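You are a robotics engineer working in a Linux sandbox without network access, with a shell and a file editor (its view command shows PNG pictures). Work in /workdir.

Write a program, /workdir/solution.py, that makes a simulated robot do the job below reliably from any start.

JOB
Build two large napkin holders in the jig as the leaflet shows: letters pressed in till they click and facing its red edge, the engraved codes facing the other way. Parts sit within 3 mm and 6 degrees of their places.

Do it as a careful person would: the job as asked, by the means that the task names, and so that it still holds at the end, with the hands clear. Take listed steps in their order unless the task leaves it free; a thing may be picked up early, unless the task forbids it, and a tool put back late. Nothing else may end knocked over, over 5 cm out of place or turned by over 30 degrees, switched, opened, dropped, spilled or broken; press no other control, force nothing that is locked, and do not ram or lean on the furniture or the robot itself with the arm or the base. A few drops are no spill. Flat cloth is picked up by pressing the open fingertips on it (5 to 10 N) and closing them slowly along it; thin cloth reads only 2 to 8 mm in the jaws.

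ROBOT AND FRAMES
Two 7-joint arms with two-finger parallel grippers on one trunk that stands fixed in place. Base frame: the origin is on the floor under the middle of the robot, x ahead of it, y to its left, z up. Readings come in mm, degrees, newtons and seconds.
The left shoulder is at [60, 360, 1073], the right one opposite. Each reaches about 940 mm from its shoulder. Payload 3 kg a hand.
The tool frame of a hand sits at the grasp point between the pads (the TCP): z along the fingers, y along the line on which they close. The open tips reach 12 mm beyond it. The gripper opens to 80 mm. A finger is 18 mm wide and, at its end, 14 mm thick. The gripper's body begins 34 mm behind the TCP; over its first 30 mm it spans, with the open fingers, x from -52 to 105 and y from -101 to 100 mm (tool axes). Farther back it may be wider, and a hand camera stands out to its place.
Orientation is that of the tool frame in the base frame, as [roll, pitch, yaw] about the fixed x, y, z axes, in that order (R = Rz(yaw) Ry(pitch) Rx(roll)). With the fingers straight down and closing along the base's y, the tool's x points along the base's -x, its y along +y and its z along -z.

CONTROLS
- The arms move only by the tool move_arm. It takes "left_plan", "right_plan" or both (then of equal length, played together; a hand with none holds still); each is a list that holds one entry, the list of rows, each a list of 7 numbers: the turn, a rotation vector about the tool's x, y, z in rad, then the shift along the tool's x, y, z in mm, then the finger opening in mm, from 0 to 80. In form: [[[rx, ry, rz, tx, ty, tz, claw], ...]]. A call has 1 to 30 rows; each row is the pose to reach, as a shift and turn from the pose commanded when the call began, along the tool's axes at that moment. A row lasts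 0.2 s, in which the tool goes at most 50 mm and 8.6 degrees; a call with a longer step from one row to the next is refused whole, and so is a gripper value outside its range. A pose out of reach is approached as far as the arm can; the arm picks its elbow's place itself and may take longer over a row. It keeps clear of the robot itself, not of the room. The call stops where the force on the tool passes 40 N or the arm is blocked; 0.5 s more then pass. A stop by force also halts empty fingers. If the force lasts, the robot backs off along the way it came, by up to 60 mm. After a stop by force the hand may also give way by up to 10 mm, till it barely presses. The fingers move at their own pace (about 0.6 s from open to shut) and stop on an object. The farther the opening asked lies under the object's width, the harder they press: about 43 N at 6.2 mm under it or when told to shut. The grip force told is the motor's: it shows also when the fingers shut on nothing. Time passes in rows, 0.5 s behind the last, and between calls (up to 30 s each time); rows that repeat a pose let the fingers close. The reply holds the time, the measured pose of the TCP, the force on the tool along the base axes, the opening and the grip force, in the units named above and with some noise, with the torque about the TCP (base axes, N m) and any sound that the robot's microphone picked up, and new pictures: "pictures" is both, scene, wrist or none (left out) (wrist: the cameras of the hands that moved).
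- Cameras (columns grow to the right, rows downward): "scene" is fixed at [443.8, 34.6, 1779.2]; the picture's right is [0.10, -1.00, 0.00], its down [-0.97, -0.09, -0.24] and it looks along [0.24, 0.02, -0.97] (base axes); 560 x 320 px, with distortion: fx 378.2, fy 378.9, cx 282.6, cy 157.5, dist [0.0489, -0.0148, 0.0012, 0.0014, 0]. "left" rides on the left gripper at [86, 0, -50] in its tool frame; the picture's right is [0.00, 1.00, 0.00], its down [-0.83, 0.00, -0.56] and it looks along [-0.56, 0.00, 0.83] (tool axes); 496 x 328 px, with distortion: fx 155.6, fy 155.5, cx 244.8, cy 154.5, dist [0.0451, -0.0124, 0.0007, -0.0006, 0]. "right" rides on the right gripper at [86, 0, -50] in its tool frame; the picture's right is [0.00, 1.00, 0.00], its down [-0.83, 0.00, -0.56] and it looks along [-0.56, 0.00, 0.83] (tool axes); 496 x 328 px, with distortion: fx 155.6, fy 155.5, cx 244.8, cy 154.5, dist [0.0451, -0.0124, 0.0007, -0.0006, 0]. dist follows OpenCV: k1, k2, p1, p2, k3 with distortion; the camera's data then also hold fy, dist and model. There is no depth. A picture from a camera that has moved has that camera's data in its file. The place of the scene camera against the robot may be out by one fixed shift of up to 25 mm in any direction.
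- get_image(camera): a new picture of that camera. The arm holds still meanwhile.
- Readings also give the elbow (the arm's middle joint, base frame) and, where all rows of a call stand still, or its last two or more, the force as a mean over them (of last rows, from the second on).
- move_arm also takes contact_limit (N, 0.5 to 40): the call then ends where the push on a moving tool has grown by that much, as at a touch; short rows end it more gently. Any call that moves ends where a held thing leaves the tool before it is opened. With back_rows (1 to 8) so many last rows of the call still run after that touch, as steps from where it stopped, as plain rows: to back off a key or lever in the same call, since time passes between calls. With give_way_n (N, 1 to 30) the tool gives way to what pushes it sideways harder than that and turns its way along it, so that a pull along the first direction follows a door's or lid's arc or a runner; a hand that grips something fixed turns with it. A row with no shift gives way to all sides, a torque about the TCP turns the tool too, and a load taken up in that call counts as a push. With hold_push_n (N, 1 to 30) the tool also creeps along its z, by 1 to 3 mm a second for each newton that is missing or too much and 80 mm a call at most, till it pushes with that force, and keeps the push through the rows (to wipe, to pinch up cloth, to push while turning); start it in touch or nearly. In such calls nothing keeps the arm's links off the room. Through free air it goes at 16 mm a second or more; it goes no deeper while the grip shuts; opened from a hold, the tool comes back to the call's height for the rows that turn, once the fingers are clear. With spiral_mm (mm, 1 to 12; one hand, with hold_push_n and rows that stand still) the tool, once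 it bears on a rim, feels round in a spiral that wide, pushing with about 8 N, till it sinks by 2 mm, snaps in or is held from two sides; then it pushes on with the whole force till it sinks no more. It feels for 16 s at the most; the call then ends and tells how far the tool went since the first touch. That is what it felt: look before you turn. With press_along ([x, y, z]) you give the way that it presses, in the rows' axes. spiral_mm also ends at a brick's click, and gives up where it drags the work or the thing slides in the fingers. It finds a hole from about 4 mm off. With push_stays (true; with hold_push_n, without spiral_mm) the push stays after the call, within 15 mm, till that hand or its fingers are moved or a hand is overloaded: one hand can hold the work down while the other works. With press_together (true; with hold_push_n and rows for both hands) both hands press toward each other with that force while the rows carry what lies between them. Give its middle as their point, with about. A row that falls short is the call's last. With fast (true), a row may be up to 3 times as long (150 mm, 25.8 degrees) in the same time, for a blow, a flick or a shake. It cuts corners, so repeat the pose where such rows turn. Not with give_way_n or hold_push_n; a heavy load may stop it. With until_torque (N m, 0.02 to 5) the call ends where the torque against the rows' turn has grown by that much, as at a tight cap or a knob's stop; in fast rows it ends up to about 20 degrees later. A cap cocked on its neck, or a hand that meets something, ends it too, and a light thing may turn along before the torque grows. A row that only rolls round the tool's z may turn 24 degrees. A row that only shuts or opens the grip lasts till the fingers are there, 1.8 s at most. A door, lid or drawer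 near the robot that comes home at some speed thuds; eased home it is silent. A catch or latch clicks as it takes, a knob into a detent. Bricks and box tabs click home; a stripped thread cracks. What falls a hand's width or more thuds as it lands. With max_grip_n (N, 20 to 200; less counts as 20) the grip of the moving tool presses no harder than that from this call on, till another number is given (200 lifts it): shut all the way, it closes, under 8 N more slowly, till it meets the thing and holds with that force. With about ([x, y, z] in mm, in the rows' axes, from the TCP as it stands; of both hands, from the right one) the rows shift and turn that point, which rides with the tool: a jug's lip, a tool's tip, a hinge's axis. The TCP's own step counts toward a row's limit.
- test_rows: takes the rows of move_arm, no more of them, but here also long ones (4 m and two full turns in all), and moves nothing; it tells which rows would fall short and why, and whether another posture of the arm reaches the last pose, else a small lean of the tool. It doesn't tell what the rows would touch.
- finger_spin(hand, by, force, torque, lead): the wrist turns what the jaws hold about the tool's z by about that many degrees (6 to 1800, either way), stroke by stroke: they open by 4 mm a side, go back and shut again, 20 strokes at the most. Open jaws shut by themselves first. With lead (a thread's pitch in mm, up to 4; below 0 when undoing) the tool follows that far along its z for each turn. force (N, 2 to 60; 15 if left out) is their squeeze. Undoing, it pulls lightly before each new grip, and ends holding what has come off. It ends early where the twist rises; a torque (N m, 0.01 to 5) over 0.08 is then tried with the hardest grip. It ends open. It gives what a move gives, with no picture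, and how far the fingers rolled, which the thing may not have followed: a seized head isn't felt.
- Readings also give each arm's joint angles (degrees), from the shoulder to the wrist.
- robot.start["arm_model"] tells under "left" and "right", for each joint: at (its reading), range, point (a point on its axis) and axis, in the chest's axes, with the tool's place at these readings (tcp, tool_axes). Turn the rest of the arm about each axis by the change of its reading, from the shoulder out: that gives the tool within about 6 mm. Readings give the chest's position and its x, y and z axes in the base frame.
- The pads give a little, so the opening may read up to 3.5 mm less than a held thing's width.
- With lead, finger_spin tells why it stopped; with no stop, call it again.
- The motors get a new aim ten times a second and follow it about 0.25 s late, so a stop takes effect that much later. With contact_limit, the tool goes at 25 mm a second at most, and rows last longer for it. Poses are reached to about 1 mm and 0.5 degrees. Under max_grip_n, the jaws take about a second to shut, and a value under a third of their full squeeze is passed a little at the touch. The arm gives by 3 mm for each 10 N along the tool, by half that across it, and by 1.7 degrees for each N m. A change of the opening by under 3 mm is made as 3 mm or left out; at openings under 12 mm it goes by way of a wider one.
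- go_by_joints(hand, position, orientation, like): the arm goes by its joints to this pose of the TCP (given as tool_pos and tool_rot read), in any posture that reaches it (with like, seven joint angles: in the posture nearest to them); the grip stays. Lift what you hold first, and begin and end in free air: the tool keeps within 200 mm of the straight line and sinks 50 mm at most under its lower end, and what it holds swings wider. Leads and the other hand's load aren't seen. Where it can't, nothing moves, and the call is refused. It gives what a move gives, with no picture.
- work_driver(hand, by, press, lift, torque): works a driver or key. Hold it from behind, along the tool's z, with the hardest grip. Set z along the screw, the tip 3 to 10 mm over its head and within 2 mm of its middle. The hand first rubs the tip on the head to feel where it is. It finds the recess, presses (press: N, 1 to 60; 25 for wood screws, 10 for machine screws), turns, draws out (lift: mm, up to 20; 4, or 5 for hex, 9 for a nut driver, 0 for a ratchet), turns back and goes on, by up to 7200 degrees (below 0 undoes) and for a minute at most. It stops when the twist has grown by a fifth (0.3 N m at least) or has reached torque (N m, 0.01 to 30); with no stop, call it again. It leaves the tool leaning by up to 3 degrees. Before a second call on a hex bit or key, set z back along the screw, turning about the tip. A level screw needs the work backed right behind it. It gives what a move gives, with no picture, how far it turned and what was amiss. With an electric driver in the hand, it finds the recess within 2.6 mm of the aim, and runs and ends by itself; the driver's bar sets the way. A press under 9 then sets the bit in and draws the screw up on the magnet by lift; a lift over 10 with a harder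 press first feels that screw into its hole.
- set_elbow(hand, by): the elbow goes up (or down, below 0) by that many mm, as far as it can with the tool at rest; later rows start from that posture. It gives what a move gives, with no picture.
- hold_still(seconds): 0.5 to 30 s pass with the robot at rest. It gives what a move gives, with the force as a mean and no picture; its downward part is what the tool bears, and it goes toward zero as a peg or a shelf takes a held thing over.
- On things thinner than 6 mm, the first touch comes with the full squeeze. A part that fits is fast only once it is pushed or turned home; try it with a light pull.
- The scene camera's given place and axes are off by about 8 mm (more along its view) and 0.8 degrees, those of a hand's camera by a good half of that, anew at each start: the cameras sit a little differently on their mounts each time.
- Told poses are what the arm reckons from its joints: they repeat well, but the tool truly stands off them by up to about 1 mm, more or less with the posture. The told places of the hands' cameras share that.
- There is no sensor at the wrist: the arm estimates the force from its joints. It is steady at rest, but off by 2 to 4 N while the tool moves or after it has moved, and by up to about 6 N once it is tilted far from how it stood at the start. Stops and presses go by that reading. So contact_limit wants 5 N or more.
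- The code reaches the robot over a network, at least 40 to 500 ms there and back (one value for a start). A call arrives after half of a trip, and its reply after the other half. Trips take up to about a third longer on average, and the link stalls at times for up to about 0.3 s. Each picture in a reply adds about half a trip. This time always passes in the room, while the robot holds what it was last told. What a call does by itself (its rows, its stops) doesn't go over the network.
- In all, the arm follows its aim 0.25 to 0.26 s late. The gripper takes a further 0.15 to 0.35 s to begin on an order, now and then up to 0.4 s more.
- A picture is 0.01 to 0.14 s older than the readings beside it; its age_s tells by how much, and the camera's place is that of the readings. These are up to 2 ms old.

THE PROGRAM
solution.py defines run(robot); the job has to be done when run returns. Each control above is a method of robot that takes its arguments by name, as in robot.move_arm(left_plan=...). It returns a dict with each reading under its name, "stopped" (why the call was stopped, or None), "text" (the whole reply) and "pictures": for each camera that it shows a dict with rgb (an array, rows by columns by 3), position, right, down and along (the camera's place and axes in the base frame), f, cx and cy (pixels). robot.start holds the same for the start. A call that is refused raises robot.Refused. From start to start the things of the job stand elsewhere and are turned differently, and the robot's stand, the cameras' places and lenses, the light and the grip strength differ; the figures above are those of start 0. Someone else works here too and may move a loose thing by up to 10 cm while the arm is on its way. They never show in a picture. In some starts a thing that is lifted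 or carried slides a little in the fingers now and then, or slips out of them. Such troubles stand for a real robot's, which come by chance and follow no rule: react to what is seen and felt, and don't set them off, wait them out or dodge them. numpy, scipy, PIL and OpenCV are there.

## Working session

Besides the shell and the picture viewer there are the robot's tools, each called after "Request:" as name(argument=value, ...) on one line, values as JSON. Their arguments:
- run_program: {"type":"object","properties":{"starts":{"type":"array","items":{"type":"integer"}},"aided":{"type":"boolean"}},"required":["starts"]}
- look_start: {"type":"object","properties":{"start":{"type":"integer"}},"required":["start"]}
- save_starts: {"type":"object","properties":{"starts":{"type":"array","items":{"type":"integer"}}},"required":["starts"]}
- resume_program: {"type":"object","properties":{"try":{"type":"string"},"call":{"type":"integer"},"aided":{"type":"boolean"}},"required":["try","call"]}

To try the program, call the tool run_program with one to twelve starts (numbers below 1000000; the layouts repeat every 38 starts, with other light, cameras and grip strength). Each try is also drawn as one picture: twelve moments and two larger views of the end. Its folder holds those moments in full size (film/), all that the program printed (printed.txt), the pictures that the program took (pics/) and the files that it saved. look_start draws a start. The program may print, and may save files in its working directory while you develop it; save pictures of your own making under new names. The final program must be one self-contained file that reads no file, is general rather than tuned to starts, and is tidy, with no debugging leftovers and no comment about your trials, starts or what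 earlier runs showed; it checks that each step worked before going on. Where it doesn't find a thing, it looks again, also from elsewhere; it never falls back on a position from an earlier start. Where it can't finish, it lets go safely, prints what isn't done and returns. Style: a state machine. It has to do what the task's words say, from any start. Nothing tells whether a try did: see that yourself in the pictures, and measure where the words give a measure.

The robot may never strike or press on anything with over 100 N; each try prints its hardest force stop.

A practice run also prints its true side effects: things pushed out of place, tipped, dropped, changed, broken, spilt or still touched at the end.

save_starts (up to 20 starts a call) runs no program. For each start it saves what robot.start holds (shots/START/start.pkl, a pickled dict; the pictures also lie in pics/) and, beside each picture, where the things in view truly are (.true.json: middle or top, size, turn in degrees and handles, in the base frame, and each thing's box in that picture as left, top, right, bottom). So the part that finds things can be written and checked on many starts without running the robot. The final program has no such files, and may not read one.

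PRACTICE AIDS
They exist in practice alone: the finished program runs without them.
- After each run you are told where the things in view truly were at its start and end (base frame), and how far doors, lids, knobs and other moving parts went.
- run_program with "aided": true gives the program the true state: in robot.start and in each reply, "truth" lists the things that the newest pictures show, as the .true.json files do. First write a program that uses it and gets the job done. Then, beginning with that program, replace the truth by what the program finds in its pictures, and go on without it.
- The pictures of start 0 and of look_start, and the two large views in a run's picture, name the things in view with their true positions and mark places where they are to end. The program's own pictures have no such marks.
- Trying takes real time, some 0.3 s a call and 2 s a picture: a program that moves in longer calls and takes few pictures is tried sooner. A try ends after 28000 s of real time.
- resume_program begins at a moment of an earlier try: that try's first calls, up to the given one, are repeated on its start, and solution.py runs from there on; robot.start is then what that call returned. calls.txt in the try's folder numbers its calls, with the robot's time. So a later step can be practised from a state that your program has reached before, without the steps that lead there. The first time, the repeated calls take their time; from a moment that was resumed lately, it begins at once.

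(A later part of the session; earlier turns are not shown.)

```bash
cd /workdir; wc -l src/*.py dev/dbg.py dev/lib.py; cat src/1_geometry.py src/2_vision.py
```

```text
   185 src/1_geometry.py
   259 src/2_vision.py
   280 src/3_arm.py
   281 src/4_kit.py
   321 src/5_plates.py
   252 src/6_chars.py
   422 src/7_rescue.py
   147 src/8_job.py
    81 dev/dbg.py
    36 dev/lib.py
  2264 total
"""Builds two napkin holders in the jig, each kit with the arm on its side.

Lengths are in mm and angles in degrees. Poses are 4 x 4 matrices. The frame of a part has u to
the right and v upward as one reads it, and w out of its face, in which the origin lies. The
jig's frame has u to the right, v away from the red edge and w up from the pockets' floor.
"""
from collections import Counter
from dataclasses import dataclass
from enum import Enum, auto
from functools import lru_cache
from itertools import product

import cv2
import numpy as np
from scipy.ndimage import gaussian_filter1d, map_coordinates
from scipy.optimize import least_squares
from scipy.spatial.distance import cdist
from scipy.spatial.transform import Rotation


# ---------------------------------------------------------------- poses

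def shift(x=0.0, y=0.0, z=0.0):
    pose = np.eye(4)
    pose[:3, 3] = x, y, z
    return pose


def turn(axes, degrees):
    pose = np.eye(4)
    pose[:3, :3] = Rotation.from_euler(axes, degrees, degrees=True).as_matrix()
    return pose


def from_vector(vector):
    """The pose of a rotation vector in degrees followed by a shift."""
    pose = shift(*vector[3:6])
    pose[:3, :3] = cv2.Rodrigues(np.radians(vector[:3]))[0]
    return pose


def to_vector(pose):
    return np.r_[Rotation.from_matrix(pose[:3, :3]).as_rotvec(degrees=True), pose[:3, 3]]


inv = np.linalg.inv
UP = np.array([0.0, 0.0, 1.0])


def apply(pose, points):
    return np.asarray(points, float) @ pose[:3, :3].T + pose[:3, 3]


def gap(a, b):
    """Distance and angle between two poses."""
    vector = to_vector(inv(a) @ b)
    return np.linalg.norm(vector[3:]), np.linalg.norm(vector[:3])


def raised(pose, by):
    return shift(z=by) @ pose


def at_height(pose, z):
    return raised(pose, z - pose[2, 3])


def placed(pose, point):
    return shift(*point - pose[:3, 3]) @ pose


def unit(vector):
    return vector / (np.linalg.norm(vector, axis=-1, keepdims=True) + 1e-12)


def angle_between(a, b):
    return np.degrees(np.arccos(np.clip(unit(a) @ unit(b), -1, 1)))


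def aligned(pose, axis, direction):
    """The pose, turned the shortest way till that axis of it has the direction."""
    vector = unit(np.cross(pose[:3, axis], direction)) * angle_between(pose[:3, axis], direction)
    return placed(from_vector(np.r_[vector, 0, 0, 0]) @ pose, pose[:3, 3])


def heading(pose):
    return np.degrees(np.arctan2(pose[1, 0], pose[0, 0]))


def levelled(pose):
    return shift(*pose[:3, 3]) @ turn('z', heading(pose))


# ---------------------------------------------------------------- the parts

THICKNESS = 5.5                 # plates and characters
PIN_LENGTH = 4.5
FOOT_THICKNESS, FOOT_WIDTH = 9.0, 58.0
SLOT_U, SLOT_V, TAB_WIDTH = 42.0, 22.3, 27.0
PLATE_TOP, SHOULDER, TAB_END = 55.9, -47.4, -55.9
POCKET_U, FENCE_HEIGHT = 95.0, 5.0


def box(u, v, width, height):
    """A rectangle, clockwise."""
    return [(u + a * width / 2, v + b * height / 2) for a, b in ((-1, 1), (1, 1), (1, -1), (-1, -1))]


def oval(u, v, half_width, half_height):
    """An ellipse, counter-clockwise."""
    return [(u + half_width * np.cos(a), v + half_height * np.sin(a)) for a in np.arange(12) * np.pi / 6]


def mirrored(half):
    """A clockwise outline from its right half."""
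    return list(half) + [(-u, v) for u, v in reversed(half)]


class Shape:
    """A flat face: bright inside its clockwise outlines and dark inside the others.

    `channel` names the colour that it is bright in. With `bright_walls` its sides have that
    colour too, so that only the edges which face away from a camera tell where it is.
    """

    def __init__(self, outlines, step, holes=(), margin=4.0, channel='wood', bright_walls=False, thickness=THICKNESS):
        self.outlines = [np.array(outline, float) for outline in outlines]
        self.holes = np.array([(u, v, 0.0) for u, v in holes]).reshape(-1, 3)
        self.half = np.abs(np.vstack(self.outlines)).max(0)
        self.step, self.margin, self.channel, self.bright_walls = step, margin, channel, bright_walls
        self.thickness = thickness
        self.flip = shift(0, 0, -thickness) @ turn('y', 180)        # from the face's frame to the back's, and back
        points, tangents = [], []
        for outline in self.outlines:
            for a, b in zip(outline, np.roll(outline, -1, 0)):
                length = np.linalg.norm(b - a)
                inset = 0.8 if length > 5 else 0.0
                count = max(1, round((length - 2 * inset) / step))
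                for t in inset + (np.arange(count) + 0.5) / count * (length - 2 * inset):
                    points.append([*(a + (b - a) * t / length), 0.0])
                    tangents.append([*((b - a) / length), 0.0])
        self.points, self.tangents = np.array(points), np.array(tangents)

    def template(self, scale, angle):
        """The face as drawn at so many pixels a mm, and the mask of it and its margin."""
        outlines = [o @ turn('z', angle)[:2, :2].T * (scale, -scale) for o in self.outlines]
        half = np.ceil(np.abs(np.vstack(outlines)).max(0) + self.margin * scale).astype(int)
        size = 4 * (2 * half + 1)
        face = np.zeros(size[::-1], np.uint8)
        cv2.fillPoly(face, [np.round(4 * (o + half) + 1.5).astype(np.int32) for o in outlines], 255)
        face = cv2.resize(face, None, fx=0.25, fy=0.25, interpolation=cv2.INTER_AREA)
        mask = np.zeros_like(face)
        hull = cv2.convexHull(np.round(np.vstack(outlines) + half).astype(np.int32))
        cv2.fillPoly(mask, [hull], 1)
        cv2.polylines(mask, [hull], True, 1, max(1, round(2 * self.margin * scale)))
        return face.astype(np.float32) / 255, mask.astype(np.float32)


PLATE_OUTLINE = mirrored([(63, PLATE_TOP), (69, 54.3), (73.4, 49.9), (75, 43.9), (75, SHOULDER),
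                          (55.5, SHOULDER), (55.5, TAB_END), (28.5, TAB_END), (28.5, SHOULDER)])
DRILLED = Shape([PLATE_OUTLINE], 3.0, holes=[
    (-35.75, 49.1), (-5.9, 0.25), (1.85, 49.1), (36.8, 0.15), (-26.15, -9.3),
    (-20.15, -32.45), (-8.75, -8.85), (4.2, -31.65), (18.85, -9.3), (24.85, -32.45)])
ENGRAVED = Shape([PLATE_OUTLINE], 3.0)
SHADED = Shape([PLATE_OUTLINE], 3.0, channel='tint')        # an upright plate before a bright background
FOOT = Shape([box(0, 0, 150, FOOT_WIDTH)] + [
    box(a * SLOT_U, b * SLOT_V, 27.2, 5.6)[::-1] for a in (-1, 1) for b in (-1, 1)], 2.5, thickness=FOOT_THICKNESS)
FENCES = Shape([fence for a in (-1, 1) for b in (-1, 1) for fence in (
    box(a * 63.6, b * 33.5, 23.4, 6.4), box(a * 79.7, b * 24.5, 6.2, 24.6))], 2.5, bright_walls=True)
RED_EDGE = Shape([box(0, 0, 378, 11.6)], 4.0, margin=8.0, channel='red')
PIN = Shape([mirrored([(0.5, 2.25), (1.4, 0.6), (1.4, -2.25)])], 0.6, margin=1.5)
LETTER_K = Shape([[(-17.3, 26.2), (-4.9, 26.2), (-4.9, 7.2), (4.1, 26.2), (17.0, 26.2), (5.4, 2.6),
                   (17.3, -26.3), (4.1, -26.3), (-3.0, -8.0), (-4.9, -11.8), (-4.9, -26.3),
                   (-17.3, -26.3)]], 1.2)
LETTER_N = Shape([[(-19.3, 26.2), (-3.8, 26.2), (5.3, -1.5), (5.3, 26.2), (19.3, 26.2), (19.3, -26.2),
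                   (3.8, -26.2), (-5.3, 1.5), (-5.3, -26.2), (-19.3, -26.2)]], 1.2)
DIGIT_5 = Shape([[(-10.0, 13.85), (9.0, 13.85), (9.0, 9.3), (-3.75, 9.3), (-3.75, 3.3), (-1.1, 4.0),
                  (1.8, 4.1), (5.3, 3.4), (8.2, 1.2), (9.8, -1.9), (10.1, -4.9), (9.7, -8.0),
                  (7.6, -11.3), (4.3, -13.3), (0.3, -13.9), (-4.0, -13.3), (-7.1, -11.6), (-9.2, -8.9),
                  (-9.8, -6.0), (-4.2, -5.9), (-2.6, -8.2), (0.1, -9.3), (2.8, -8.0), (4.2, -4.8),
                  (2.9, -1.6), (0.4, -0.5), (-2.2, -1.2), (-4.1, -2.8), (-10.0, -2.8)]], 1.0)
DIGIT_8 = Shape([mirrored([(1.5, 13.85), (4.15, 13.35), (7.4, 11.45), (9.3, 8.7), (9.65, 5.6), (8.9, 3.05),
                           (7.1, 0.7), (9.2, -1.85), (10.2, -5.45), (9.45, -8.9), (7.4, -11.65),
                           (4.3, -13.35), (1.5, -13.85)]),
                 oval(0, 5.9, 3.55, 3.3), oval(0, -5.2, 3.85, 4.05)], 1.0)


# ---------------------------------------------------------------- vision

BARS = [cv2.line(np.zeros((17, 17), np.uint8), (8 - a, 8 - b), (8 + a, 8 + b), 1) for a, b in (
    (8, 0), (8, 3), (6, 6), (3, 8), (0, 8), (-3, 8), (-6, 6), (-8, 3))]


def camera_pose(picture):
    pose = shift(*picture['position'])
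    pose[:3, :3] = Rotation.from_matrix(np.array([picture['right'], picture['down'], picture['along']], float).T).as_matrix()
    return pose


class View:
    """A picture from a hand, with its camera's told pose, which `mount` corrects in the camera's own axes.
    `white` is the colour that the table has for this camera."""

    def __init__(self, picture, told, mount, white, tool, opening):
        self.told, self.mount, self.white, self.tool = told, mount, white, tool
        self.focal = np.array([picture['f'], picture.get('fy', picture['f'])])
        self.centre = np.array([picture['cx'], picture['cy']])
        self.dist = picture.get('dist', np.zeros(5))
        self.rgb = np.asarray(picture['rgb'], np.float32) / 255
        red, green, blue = np.moveaxis(self.rgb, 2, 0)
        self.light = (red + green) / 2
        self.wood = np.minimum(red, green) - 0.8 * blue
        self.tint = 0.3 * (np.minimum(red, green) - blue) / (green + 0.06)
        self.red = red - np.maximum(green, blue)
        self.free = np.zeros(red.shape, np.uint8)
        self.free[2:-2, 2:-2] = 1
        self._mask_hand(opening)

    def _mask_hand(self, opening):
        def block(*sections):
            points = [(a * x, side * (opening / 2 + y), z) for x, ys, z in sections for y in ys for a in (-1, 1)]
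            cv2.fillPoly(self.free, [cv2.convexHull(np.round(self.project(apply(self.tool, points))).astype(np.int32))], 0)

        for side in (-1, 1):
            block((9.5, (0, 14.5), 12), (9.5, (0, 14.5), -9))
            block((9.5, (7, 14.5), -9), (12, (12, 31), -36))
        self.free[int(self.project(apply(self.tool, (34, 0, -34)))[1]):] = 0

    @property
    def pose(self):
        return self.told @ self.mount

    def project(self, points, pose=None):
        """Pixels of points in the base frame; those out of sight land far outside the picture."""
        pose = self.pose if pose is None else pose
        q = (points - pose[:3, 3]) @ pose[:3, :3]
        depth = np.maximum(q[..., 2], 1.0)
        x, y = q[..., 0] / depth, q[..., 1] / depth
        k1, k2, p1, p2 = self.dist[:4]
        r = np.minimum(x * x + y * y, 4.0)
        radial = 1 + k1 * r + k2 * r * r
        pixels = np.stack([x * radial + 2 * p1 * x * y + p2 * (r + 2 * x * x),
                           y * radial + p1 * (r + 2 * y * y) + 2 * p2 * x * y], -1) * self.focal + self.centre
        return np.where(((q[..., 2] > 1) & (r < 4))[..., None], pixels, -1e3)

    def sees(self, pixels):
        return map_coordinates(self.free, [pixels[..., 1], pixels[..., 0]], order=0) > 0

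    def sample(self, image, points):
        """An image's values at rows of points in the base frame."""
        return cv2.remap(image, self.project(points).astype(np.float32), None, cv2.INTER_LINEAR)

    def hues(self):
        """For each pixel how far it is from the table's white toward red and toward yellow, and how bright it is."""
        red, green, blue = np.moveaxis(cv2.GaussianBlur(self.rgb, (0, 0), 0.6) / self.white + 0.01, 2, 0)
        return np.log(red / green), np.log(green / blue), green

    def flatten(self, channel, plane, half, scale):
        """A channel as it lies on a plane, v upward, and where it is seen."""
        n = np.round(np.array(half) * scale).astype(int)
        u, v = np.meshgrid(np.arange(-n[0], n[0] + 1) / scale, np.arange(n[1], -n[1] - 1, -1) / scale)
        points = apply(plane, np.dstack([u, v, 0 * u]))
        return self.sample(channel, points), self.sample(self.free, points) > 0

    def search(self, shape, plane, reach, angles=(0,), scale=1.0):
        """Matches of a shape on a plane, within reach of its origin: (score, pose), best first."""
        image, seen = self.flatten(getattr(self, shape.channel), plane, [reach + np.hypot(*shape.half) + shape.margin + 2] * 2, scale)
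        seen = seen.astype(np.float32)
        image = image * seen
        middle = np.array(image.shape) // 2
        n = int(reach * scale)
        window = np.s_[middle[0] - n:middle[0] + n + 1, middle[1] - n:middle[1] + n + 1]
        scores = []
        for angle in angles:
            face, mask = shape.template(scale, angle)
            face = cv2.GaussianBlur(face, (0, 0), 0.7) * mask
            count, t, tt, i, ii, it = (cv2.filter2D(a, -1, b)[window].astype(float) for a, b in (
                (seen, mask), (seen, face), (seen, face * face), (image, mask), (image * image, mask), (image, face)))
            count = np.maximum(count, 1)
            spread = np.maximum(tt - t * t / count, 0.02 * count) * (np.maximum(ii - i * i / count, 0) + 0.01 ** 2 * count)
            scores.append((it - t * i / count) / np.sqrt(spread) * np.minimum(1, count / mask.sum() / 0.8))
        best, which = np.max(scores, 0), np.argmax(scores, 0)
        matches = []
        for _ in range(4):
            row, column = np.unravel_index(best.argmax(), best.shape)
            matches.append((best[row, column], plane @ shift((column - n) / scale, (n - row) / scale) @ turn('z', angles[which[row, column]])))
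            cv2.circle(best, (int(column), int(row)), int(shape.half.min() * scale), -1.0, -1)
        return matches

    def facing(self, shape, pose):
        """How squarely the camera sees the shape's face, or below zero its back."""
        return unit(apply(inv(pose), self.pose[:3, 3]) + (0, 0, shape.thickness / 2))[2]

    def edges(self, shape, pose, reach, chosen):
        """Where the outline's points are seen: (points, pixels, normals, weights) and how many were sought."""
        behind = self.facing(shape, pose) < 0
        points = shape.points[chosen] - (0, 0, shape.thickness * behind)
        pixels = self.project(apply(pose, points))
        along = self.project(apply(pose, points + 0.5 * shape.tangents[chosen])) - pixels
        along /= np.linalg.norm(along, axis=1, keepdims=True) + 1e-9
        normals = np.c_[along[:, 1], -along[:, 0]] * (-1 if behind else 1)
        offsets = np.arange(-reach - 1.5, reach + 1.51, 0.25)
        rays = pixels[:, None] + offsets[None, :, None] * normals[:, None]
        visible = self.sees(pixels) & self.sees(pixels - 2 * normals) & self.sees(pixels + normals)
        if shape.bright_walls:
            visible &= np.cross(shape.tangents[chosen], apply(inv(pose), self.pose[:3, 3]) - points)[:, 2] < 5
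        image = getattr(self, shape.channel)
        profile = np.mean([map_coordinates(image, np.moveaxis((rays + d * along[:, None])[..., ::-1], 2, 0), order=1, mode='nearest')
                           for d in (-0.7, 0, 0.7)], 0)
        fall = -4 * gaussian_filter1d(profile, 2.2, axis=1, order=1, mode='nearest')
        peak = 6 + (fall * np.exp(-0.5 * (offsets / (1.2 * reach)) ** 2))[:, 6:-6].argmax(1)
        rows = np.arange(len(points))
        for _ in range(2):
            peak += np.sign(fall[rows, peak + 1] - fall[rows, peak - 1]).astype(int) * (
                np.maximum(fall[rows, peak + 1], fall[rows, peak - 1]) > fall[rows, peak])
        a, b, c = (fall[rows, peak + k] for k in (-1, 0, 1))
        offset = offsets[peak] + 0.125 * (c - a) / np.maximum(2 * b - a - c, 1e-6)
        strong = np.percentile(b[visible], 75) if visible.any() else 1.0
        found = visible & (b >= np.maximum(a, c)) & (b > max(0.012, 0.25 * strong))
        seen = pixels + offset[:, None] * normals
        return (points[found], seen[found], normals[found], np.minimum(b[found] / strong, 1)), visible.sum()

    def spots(self, points, pose, reach):
        """Where dark holes are seen, in the form of `edges`, as two marks each."""
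        found, seen = [], []
        for point, pixel in zip(points, self.project(apply(pose, points))):
            radius = 1.6 * self.focal[0] / np.linalg.norm(apply(pose, point) - self.pose[:3, 3])
            n = int(reach + radius + 5)
            if not self.sees(pixel + np.array(box(0, 0, 2 * radius + 5, 2 * radius + 5))).all():
                continue
            corner = np.round(pixel) - n
            patch = cv2.getRectSubPix(self.light, (2 * n + 1, 2 * n + 1), tuple(np.round(pixel)))
            dark = 1 - patch / np.maximum(cv2.morphologyEx(cv2.GaussianBlur(patch, (0, 0), 0.7), cv2.MORPH_CLOSE, np.ones((int(radius + 3) * 2 + 1,) * 2)), 0.02)
            grid = np.dstack(np.meshgrid(np.arange(2 * n + 1), np.arange(2 * n + 1)))
            smooth = cv2.GaussianBlur(dark, (0, 0), 0.5 * radius)
            at = grid.reshape(-1, 2)[(smooth * (np.linalg.norm(grid - n, axis=2) <= reach + 1)).argmax()]
            depth = dark[at[1], at[0]]
            if depth < 0.2:
                continue
            for _ in range(3):
                weight = np.clip(dark - 0.4 * depth, 0, None) * (np.linalg.norm(grid - at, axis=2) < radius + 2)
                at = (weight[..., None] * grid).sum((0, 1)) / weight.sum()
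            found += [point] * 2
            seen += [corner + at] * 2
        return (np.reshape(found, (-1, 3)), np.reshape(seen, (-1, 2)), np.tile(np.eye(2), (len(found) // 2, 1)), np.full(len(found), 6.0))

    def match_holes(self, holes, guess, reach, spread):
        """The pose near the guess at which a pattern of holes falls on dark dots."""
        scale, half = 2.0, np.abs(holes[:, :2]).max(0) + reach + 8
        image, seen = self.flatten(self.light, guess, half, scale)
        around = cv2.morphologyEx(cv2.GaussianBlur(image, (0, 0), 1.0), cv2.MORPH_CLOSE, np.ones((17, 17)))
        dark = cv2.GaussianBlur(1 - image / np.maximum(around, 0.02), (0, 0), 1.6)
        dark -= np.max([cv2.morphologyEx(dark, cv2.MORPH_OPEN, bar) for bar in BARS], 0)
        dark *= cv2.erode(seen.astype(np.uint8), np.ones((9, 9)))
        rows, columns = np.nonzero((dark == cv2.dilate(dark, np.ones((9, 9)))) & (dark > 0.08))
        if len(rows) < 3:
            return guess
        dots = np.c_[columns - image.shape[1] // 2, image.shape[0] // 2 - rows, 0 * rows] / scale
        worth = np.minimum(dark[rows, columns] / 0.25, 1)

        def merit(pose):
            return (worth * np.exp(-(cdist(apply(pose, holes), dots) / 3) ** 2)).max(1).sum()

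        turned = [turn('z', angle) for angle in np.arange(-12, 13, 3)]
        tries = [shift(*(dot - hole)) @ pose for pose in turned for hole in apply(pose, holes) for dot in dots
                 if np.linalg.norm(dot - hole) <= reach]
        if not tries:
            return guess
        distances = cdist(apply(max(tries, key=merit), holes), dots)
        paired = distances.min(1) < 5
        pixels = self.project(apply(guess, dots[distances.argmin(1)[paired]]))
        x = np.zeros(6)
        for tolerance in (50.0, 2.0):
            x = solve(lambda x: (pixels - self.project(apply(guess @ from_vector(x), holes[paired]))).ravel(), np.ones(pixels.size), x, spread, tolerance)
        return guess @ from_vector(x)

    def misses(self, marks, pose, camera=None):
        points, pixels, normals, _ = marks
        return ((pixels - self.project(apply(pose, points), camera)) * normals).sum(1)


def solve(misses, weights, start, spread, scale):
    """Robust least squares. `spread` is how far each unknown may be expected to lie from zero."""
    x, spread = np.array(start, float), np.asarray(spread, float)
    for _ in range(4):
        r = misses(x)
        slopes = np.array([(misses(x + step) - r) * 100 for step in np.eye(len(x)) / 100]).T
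        w = weights / (1 + (r / scale) ** 2) ** 2 / 0.3 ** 2
        x -= np.linalg.solve(slopes.T @ (w[:, None] * slopes) + np.diag(spread ** -2), slopes.T @ (w * r) + x / spread ** 2)
    return x


FLAT = (0.02, 0.02, 10, 10, 10, 0.02)           # spreads: turns about and shifts along u, v, w
LYING = (0.15, 0.15, 10, 10, 10, 0.5)
FREE = (3, 3, 10, 10, 10, 4)


class Fit:
    """The pose of a shape from its edges and holes in views, and the share of them that agree."""

    def __init__(self, shape, views, guess, spread=LYING, reach=4.0, where=None, holes=None):
        chosen = np.ones(len(shape.points), bool) if where is None else where(shape.points, shape.tangents)
        holes = shape.holes if holes is None else np.reshape(holes, (-1, 3))
        x = np.zeros(7)
        for r in [r for r in (10.0, 6.0, 4.0, 2.5) if r <= reach] + [1.5, 1.5]:
            pose = guess @ from_vector(x)
            edges, sought = zip(*(view.edges(shape, pose, r, chosen) for view in views))
            spots = [view.spots(holes[:len(holes) * (r <= 4)] - (0, 0, shape.thickness * (view.facing(shape, pose) < 0)), pose, r) for view in views]
            self.marks = [tuple(np.concatenate(pair) for pair in zip(e, s)) for e, s in zip(edges, spots)]
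            is_edge = np.concatenate([np.r_[np.ones(len(e[0])), np.zeros(len(s[0]))] for e, s in zip(edges, spots)])

            def misses(x):
                pose = guess @ from_vector(x)
                return np.concatenate([view.misses(m, pose) for view, m in zip(views, self.marks)]) - x[6] * is_edge

            x = solve(misses, np.concatenate([m[3] for m in self.marks]), x, (*spread, 0.15), 0.5 * r)
        self.pose, self.bloom = guess @ from_vector(x), x[6]
        good = np.abs(misses(x)) < 0.7
        self.share = (good * is_edge).sum() / max(sum(sought), 0.3 * chosen.sum() * len(views), 1)
        self.holes = int((good * (1 - is_edge)).sum()) // 2
        self.scatter = np.median(np.abs(misses(x))) if len(good) else np.inf


def calibrate(sightings, height=None):
    """The mount that makes views agree, the things' poses and the scatter in pixels that is left.

    `sightings` holds (shape, view, fit) of things that lie flat and still, at that height if it is
    known. Each view may also be a little off by itself, as the arm's told poses are.
    """
    poses = {shape: at_height(levelled(fit.pose), height or fit.pose[2, 3]) for shape, _, fit in sightings}
    views = list(dict.fromkeys(view for _, view, _ in sightings))

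    def misses(x):
        mount, *errors = [from_vector(vector) for vector in x[1:].reshape(-1, 6)]
        things = {shape: pose @ error for (shape, pose), error in zip(poses.items(), errors)}
        cameras = {view: view.told @ error @ mount for view, error in zip(views, errors[len(poses):])}
        return np.concatenate([view.misses(fit.marks[0], things[shape], cameras[view]) for shape, view, fit in sightings]) - x[0]

    spread = (0.5,) + (0.4, 0.4, 0.4, 4, 4, 4) + (0.1, 0.1, 10, 10, 10, 0.1 if height else 10) * len(poses) + (0.07, 0.07, 0.07, 0.35, 0.35, 0.35) * len(views)
    x = np.zeros(len(spread))
    for scale in (20.0, 0.7):
        x = solve(misses, 0.2 * np.concatenate([fit.marks[0][3] for *_, fit in sightings]), x, spread, scale)
    mount, *errors = [from_vector(vector) for vector in x[1:].reshape(-1, 6)]
    return mount, {shape: pose @ error for (shape, pose), error in zip(poses.items(), errors)}, np.median(np.abs(misses(x)))
```

```bash
cd /workdir; cat src/3_arm.py
```

```text
# ---------------------------------------------------------------- the arms

class Failed(Exception):
    """A step did not work."""


AHEAD = turn('z', -90)          # a frame in which v points away from the robot
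TRAVEL_HEIGHT = 905.0
LONGEST_STRETCH = 715.0
WRIST_DOWN = np.array((20, 15, 0, 120, 0, 55, -120))            # postures, as joint angles
WRIST_AHEAD = np.array((30, 25, -5, 125, -135, 45, -20))
WRIST_INWARD = np.array((15, 0, 0, 135, 65, 35, 75))
WRIST_ROUND = np.array((45, 35, -38, 110, -20, 52, 110))
WRIST_LEANING = np.array((10, 20, -5, 115, 45, 55, -115))
SWING = ((0, 0, 0), (65, -35, 35), (50, 0, 55), (30, 0, 72), (0, 0, 75))     # from down to ahead: heading, yaw, tilt
WOBBLE = [shift(*(2.0 * (1 - k / 17) * np.array([np.cos(2.1 * k), np.sin(2.1 * k), (-1) ** k]))) for k in range(18)]


def by_corner(pose, side):
    """The tool's pose that puts a corner of the fingertips, toward the camera (1) or away from it (-1), at `pose`."""
    return pose @ shift(-9 * side, 0, -12)


def line(start, end, step=45.0, angle=8.0):
    """Evenly spaced poses after `start`, up to `end`."""
    distance, degrees = gap(start, end)
    count = max(1, int(np.ceil(max(distance / step, degrees / angle))))
    vector = to_vector(inv(start) @ end)
    return [start @ from_vector(vector * k / count) for k in range(1, count + 1)]


class Arm:
    """One arm. `aim` is the pose last commanded and `pose` the one last measured.
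    `load` is the part in the hand and `held` its pose in the tool's frame."""

    def __init__(self, robot, side):
        self.robot, self.side = robot, side
        self.sign = 1 if side == 'left' else -1
        self.chest, self.model = shift(*robot.start['chest position']), robot.start['arm_model'][side]
        self.shoulder = apply(self.chest, self.model['point'][0])
        self.mount, self.white = np.eye(4), np.ones(3, np.float32)
        self.claw, self.clicks = 80.0, 0
        self.load = self.held = None
        self.staging = (560, self.sign * 220, 1010)
        self.parking = shift(430, self.sign * 370, 1000) @ AHEAD @ self.hand(45)
        self.read(robot.start)
        self.aim = self.pose
        self.camera = inv(self.pose) @ camera_pose(robot.start['pictures'][side])

    def read(self, reply, aim=None):
        self.pose = shift(*reply[f'{self.side}_tool_pos']) @ turn('xyz', reply[f'{self.side}_tool_rot'])
        self.force = np.array(reply[f'{self.side}_ft_force'])
        self.opening = reply[f'{self.side}_gripper_width']
        self.joints = np.array(reply[f'{self.side}_joint angles'])
        self.stopped, self.pictures = reply['stopped'], reply.get('pictures')
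        self.aim = self.pose if self.stopped else aim
        self.clicks += 'snap' in reply['text']
        if self.load and (self.opening < 2 or 'left the tool' in reply['text']):
            self.unload(Status.ASTRAY)
            raise Failed(f'it slipped out of the {self.side} hand')

    # ------------------------------------------------------------ poses

    def hand(self, yaw=0.0, tilt=0.0, lean=0.0):
        """An orientation in a frame with w up. At zero the fingers point down and close along u,
        with the camera toward v. Yaw turns the camera outward, lean tips the fingers inward and
        tilt tips them toward v."""
        return turn('zyx', (self.sign * yaw, -self.sign * lean, tilt)) @ turn('xz', (180, 90))

    def pinch(self, u, v, depth, tilt):
        """The tool's pose on a face: closing along u, its lowest edge at (u, v) and that deep."""
        return by_corner(shift(u, v, -depth) @ self.hand(0, tilt), 1 if tilt < 0 else -1)

    def attitude(self, pose):
        """How far the fingers are swung from straight down, as a rotation vector, and the yaw."""
        swing = unit(np.array([pose[1, 2], -pose[0, 2], 0])) * np.degrees(np.arccos(np.clip(-pose[2, 2], -1, 1)))
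        yaw = self.sign * heading(from_vector(np.r_[-swing, 0, 0, 0]) @ pose)
        return np.r_[swing, (yaw + 55) % 360 - 55]

    def stretch(self, pose):
        """The distance from the shoulder to the wrist at this pose."""
        to_wrist = (self.shoulder - pose[:3, 3]) @ pose[:3, :3] + (0, 0, 207)
        return np.hypot(to_wrist[2], np.hypot(*to_wrist[:2]) - 88)

    def forward(self, joints):
        """The tool's pose at these joint angles."""
        pose, tool = self.chest, shift(*self.model['tcp'])
        tool[:3, :3] = np.transpose(self.model['tool_axes'])
        for point, axis, angle in zip(np.array(self.model['point']), np.array(self.model['axis']), joints - self.model['at']):
            pose = pose @ shift(*point) @ from_vector(np.r_[axis * angle, 0, 0, 0]) @ shift(*-point)
        return pose @ tool

    def solve_joints(self, pose, posture):
        """The joint angles nearest to the posture that give the pose."""
        low, high = np.transpose(self.model['range']) + ((2,), (-2,))
        return least_squares(lambda q: np.r_[to_vector(inv(pose) @ self.forward(q)) * (3, 3, 3, 1, 1, 1), 0.003 * (q - posture)],
                             np.clip(posture, low + 1, high - 1), bounds=(low, high), max_nfev=60).x

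    def least_tilt(self, pose_at, start=0.0, limit=LONGEST_STRETCH - 10):
        """The smallest tilt from `start` on at which the arm reaches `pose_at(tilt)`."""
        for tilt in np.arange(start, max(start + 5, 70), 0.5):
            if self.stretch(pose_at(tilt)) <= limit:
                return tilt
        raise Failed(f'the {self.side} arm cannot reach that far')

    def facing(self, place, distance, yaw=0.0, tilt=0.0, lean=0.0):
        """A pose from which the camera sees the place beside the fingers."""
        return place @ self.hand(yaw, tilt, lean) @ shift(0.33 * distance - 86, 0, 50 - 0.95 * distance)

    def over(self, place, distance=130.0, yaw=0.0, tilt=20.0, lean=0.0):
        """Like `facing`, with more tilt where the reach asks for it."""
        tilt = self.least_tilt(lambda t: self.facing(place, distance, yaw, t, lean), tilt, LONGEST_STRETCH - 20)
        return self.facing(place, distance, yaw, tilt, lean)

    @property
    def turned_up(self):
        """Whether the wrist is turned over, so that the fingers can point ahead."""
        return self.joints[4] < -75 and self.aim[0, 2] > 0.7

    # ------------------------------------------------------------ motions

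    def plan(self, poses):
        vectors = [to_vector(inv(self.aim) @ pose) for pose in poses]
        return {f'{self.side}_plan': [[[float(x) for x in (*np.radians(v[:3]), *v[3:], self.claw)] for v in vectors]]}

    def reaches(self, *targets):
        """Whether the joints allow a sweep through these poses."""
        poses = [pose for a, b in zip((self.aim,) + targets, targets) for pose in self.sweep(b, a)[::-4][::-1]]
        return 'every row is in reach' in self.robot.test_rows(**self.plan(poses))['text']

    def play(self, poses, claw=None, **options):
        """Goes through the poses. False if something stopped the arm."""
        self.claw = self.claw if claw is None else claw
        for k in range(0, len(poses), 20):
            self.read(self.robot.move_arm(**self.plan(poses[k:k + 20]), **options), poses[k:k + 20][-1])
            if self.stopped:
                return False
        return True

    def move(self, *targets, step=45.0, angle=8.0):
        """Goes through free air, and checks that it got there."""
        for _ in range(2):
            poses = [p for a, b in zip((self.aim,) + targets, targets) for p in line(a, b, step, angle)]
            if not self.play(poses + poses[-1:]):
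                break
            distance, degrees = gap(self.aim, self.pose)
            if distance < 6 and degrees < 2:
                return
            note('off', to_vector(inv(self.aim) @ self.pose))
            self.aim, targets = self.pose, targets[-1:]
        raise Failed(f'the {self.side} arm did not get to its pose ({self.stopped or "out of reach"})')

    def sweep(self, target, start=None):
        """Poses that lead straight to the target and turn the way round that the wrist allows."""
        a, b = (np.r_[self.attitude(pose), pose[:3, 3]] for pose in (self.aim if start is None else start, target))
        count = int(max(np.linalg.norm((b - a)[:3]) + abs(b[3] - a[3]), np.linalg.norm((b - a)[4:]) / 5.5) / 8) + 1
        steps = [a + (b - a) * k / count for k in range(1, count)]
        return [from_vector(np.r_[x[:3], x[4:]]) @ AHEAD @ self.hand(x[3]) for x in steps] + [target]

    def rise(self, height):
        if self.aim[2, 3] < height - 1:
            self.move(at_height(self.aim, height))

    def travel(self, target, height=TRAVEL_HEIGHT):
        """Goes up, across and down."""
        self.rise(height)
        self.move(*self.sweep(at_height(target, max(height, target[2, 3]))))
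        if target[2, 3] < height:
            self.move(target)

    def by_joints(self, pose, posture):
        """Goes to the pose by the joints, in the posture nearest to that one. False if there is no way."""
        angles = Rotation.from_matrix(pose[:3, :3]).as_euler('xyz', degrees=True)
        try:
            reply = self.robot.go_by_joints(hand=self.side, position=pose[:3, 3].tolist(), orientation=angles.tolist(),
                                            like=self.solve_joints(pose, posture).tolist())
        except self.robot.Refused as e:
            note('refused', desc(pose), e)
            return False
        self.read(reply, pose)
        note('joints', self.side, self.joints.round(), '%.1f' % self.robot.dt)
        if self.stopped:
            raise Failed(f'the {self.side} arm was stopped ({self.stopped})')
        return True

    def repose(self, point, orientation, posture):
        """Goes to a point in free air, and there by the joints to that orientation and posture."""
        for x, outward, z in ((0, 0, 0), (-20, 30, 20), (20, -30, 30), (0, 60, 50)):
            self.move(placed(self.aim, np.add(point, (x, self.sign * outward, z))))
            if self.by_joints(placed(orientation, self.aim[:3, 3]), posture):
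                return
        raise Failed(f'the {self.side} wrist found no way to turn over')

    def by_steps(self, poses, posture):
        """Turns the wrist through poses at one place to a posture, in steps so short that the fingers stay near it."""
        self.move(*self.sweep(poses[0]))
        postures = np.linspace(self.joints, posture, len(poses))
        if not all(self.by_joints(pose, posture) for pose, posture in zip(poses[1:], postures[1:])):
            self.repose(raised(self.aim, 110)[:3, 3], poses[-1], posture)

    def swing(self, place, up):
        """Turns the fingers from down to ahead, or back."""
        poses = [place @ turn('z', self.sign * outward) @ self.hand(yaw, tilt) for outward, yaw, tilt in SWING]
        self.by_steps(poses if up else poses[::-1], WRIST_AHEAD if up else WRIST_DOWN - (0, 0, 0, 0, 0, 0, 45))

    def turn_up(self):
        if not self.turned_up:
            self.repose(self.staging, AHEAD @ self.hand(0, 70), WRIST_AHEAD)

    def park(self):
        """Takes the arm out of the way, in its plain posture."""
        if gap(self.aim, self.parking)[0] > 1:
            self.rise(960)
            if self.turned_up:
                self.move(shift(*self.staging) @ AHEAD @ self.hand(0, 70))
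            self.repose(self.staging, self.parking, WRIST_DOWN)
            self.move(self.parking)

    def lean(self, target, step=1.5):
        """Goes toward a target that lies a little inside something. Gives the pose at which it rests."""
        self.play(line(self.aim, target, step, 2.0) + [target] * 2)
        return self.pose

    def settle(self, target, tolerance=0.35, point=(0, 0, 0)):
        """Brings a point of the tool's frame to rest where the target has it, in fading wobbles, which free
        the joints of their friction. What is left of the error is the arm's sag, and goes into `aim`."""
        for k in range(6):
            self.move(*[target @ wobble for wobble in WOBBLE])
            error = apply(self.pose, point) - apply(target, point)
            if gap(self.pose, target)[1] > 0.7:
                self.aim = self.pose
            elif (np.abs(error) < tolerance).all():
                break
            else:
                self.aim = shift(*error / (k + 1)) @ self.aim

    def touch(self, place, v, tilt):
        """The pose of a level face, at the height at which the shut fingertips feel it."""
        tips = self.pinch(0, v, 0, tilt)
        self.move(raised(place, 3) @ tips)
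        for depth in (2.5, 4.5, 6.5):
            felt = at_height(place, (self.lean(raised(place, -depth) @ tips, 1) @ inv(tips))[2, 3])
            note('touch', (felt - place)[2, 3], self.force)
            if (felt - place)[2, 3] > 1.3 - depth:
                break
        self.move(raised(felt, 8) @ tips)
        return felt

    # ------------------------------------------------------------ the fingers and the camera

    def grip(self, opening, force=200):
        """Opens or shuts the fingers."""
        self.play([self.aim] * 3, opening, max_grip_n=force)

    def seize(self, part, pose, width, slack=0.0):
        """Shuts the fingers on the part at that pose, and checks that they hold something of that width."""
        before = self.claw
        self.grip(0, part.grip_force)
        note('seize', part.name, self.opening, width)
        if not width - 3.5 - slack < self.opening < width + 2 + slack:
            self.grip(min(max(before, width + 8), 80))
            raise Failed(f'the {self.side} hand did not get hold of it')
        self.load, self.held = part, inv(self.pose) @ pose
        part.status = Status.HELD

    def unload(self, status):
        self.load.pose, self.load.status = self.pose @ self.held, status
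        self.load = None

    def release(self, opening, status):
        """Lets go of the load, which then has that status."""
        self.unload(status)
        self.grip(min(opening, 80))

    def look(self):
        """Comes to rest and takes a picture."""
        self.play([self.aim], pictures='wrist')
        return View(self.pictures[self.side], self.pose @ self.camera, self.mount, self.white, self.pose, self.opening)
```

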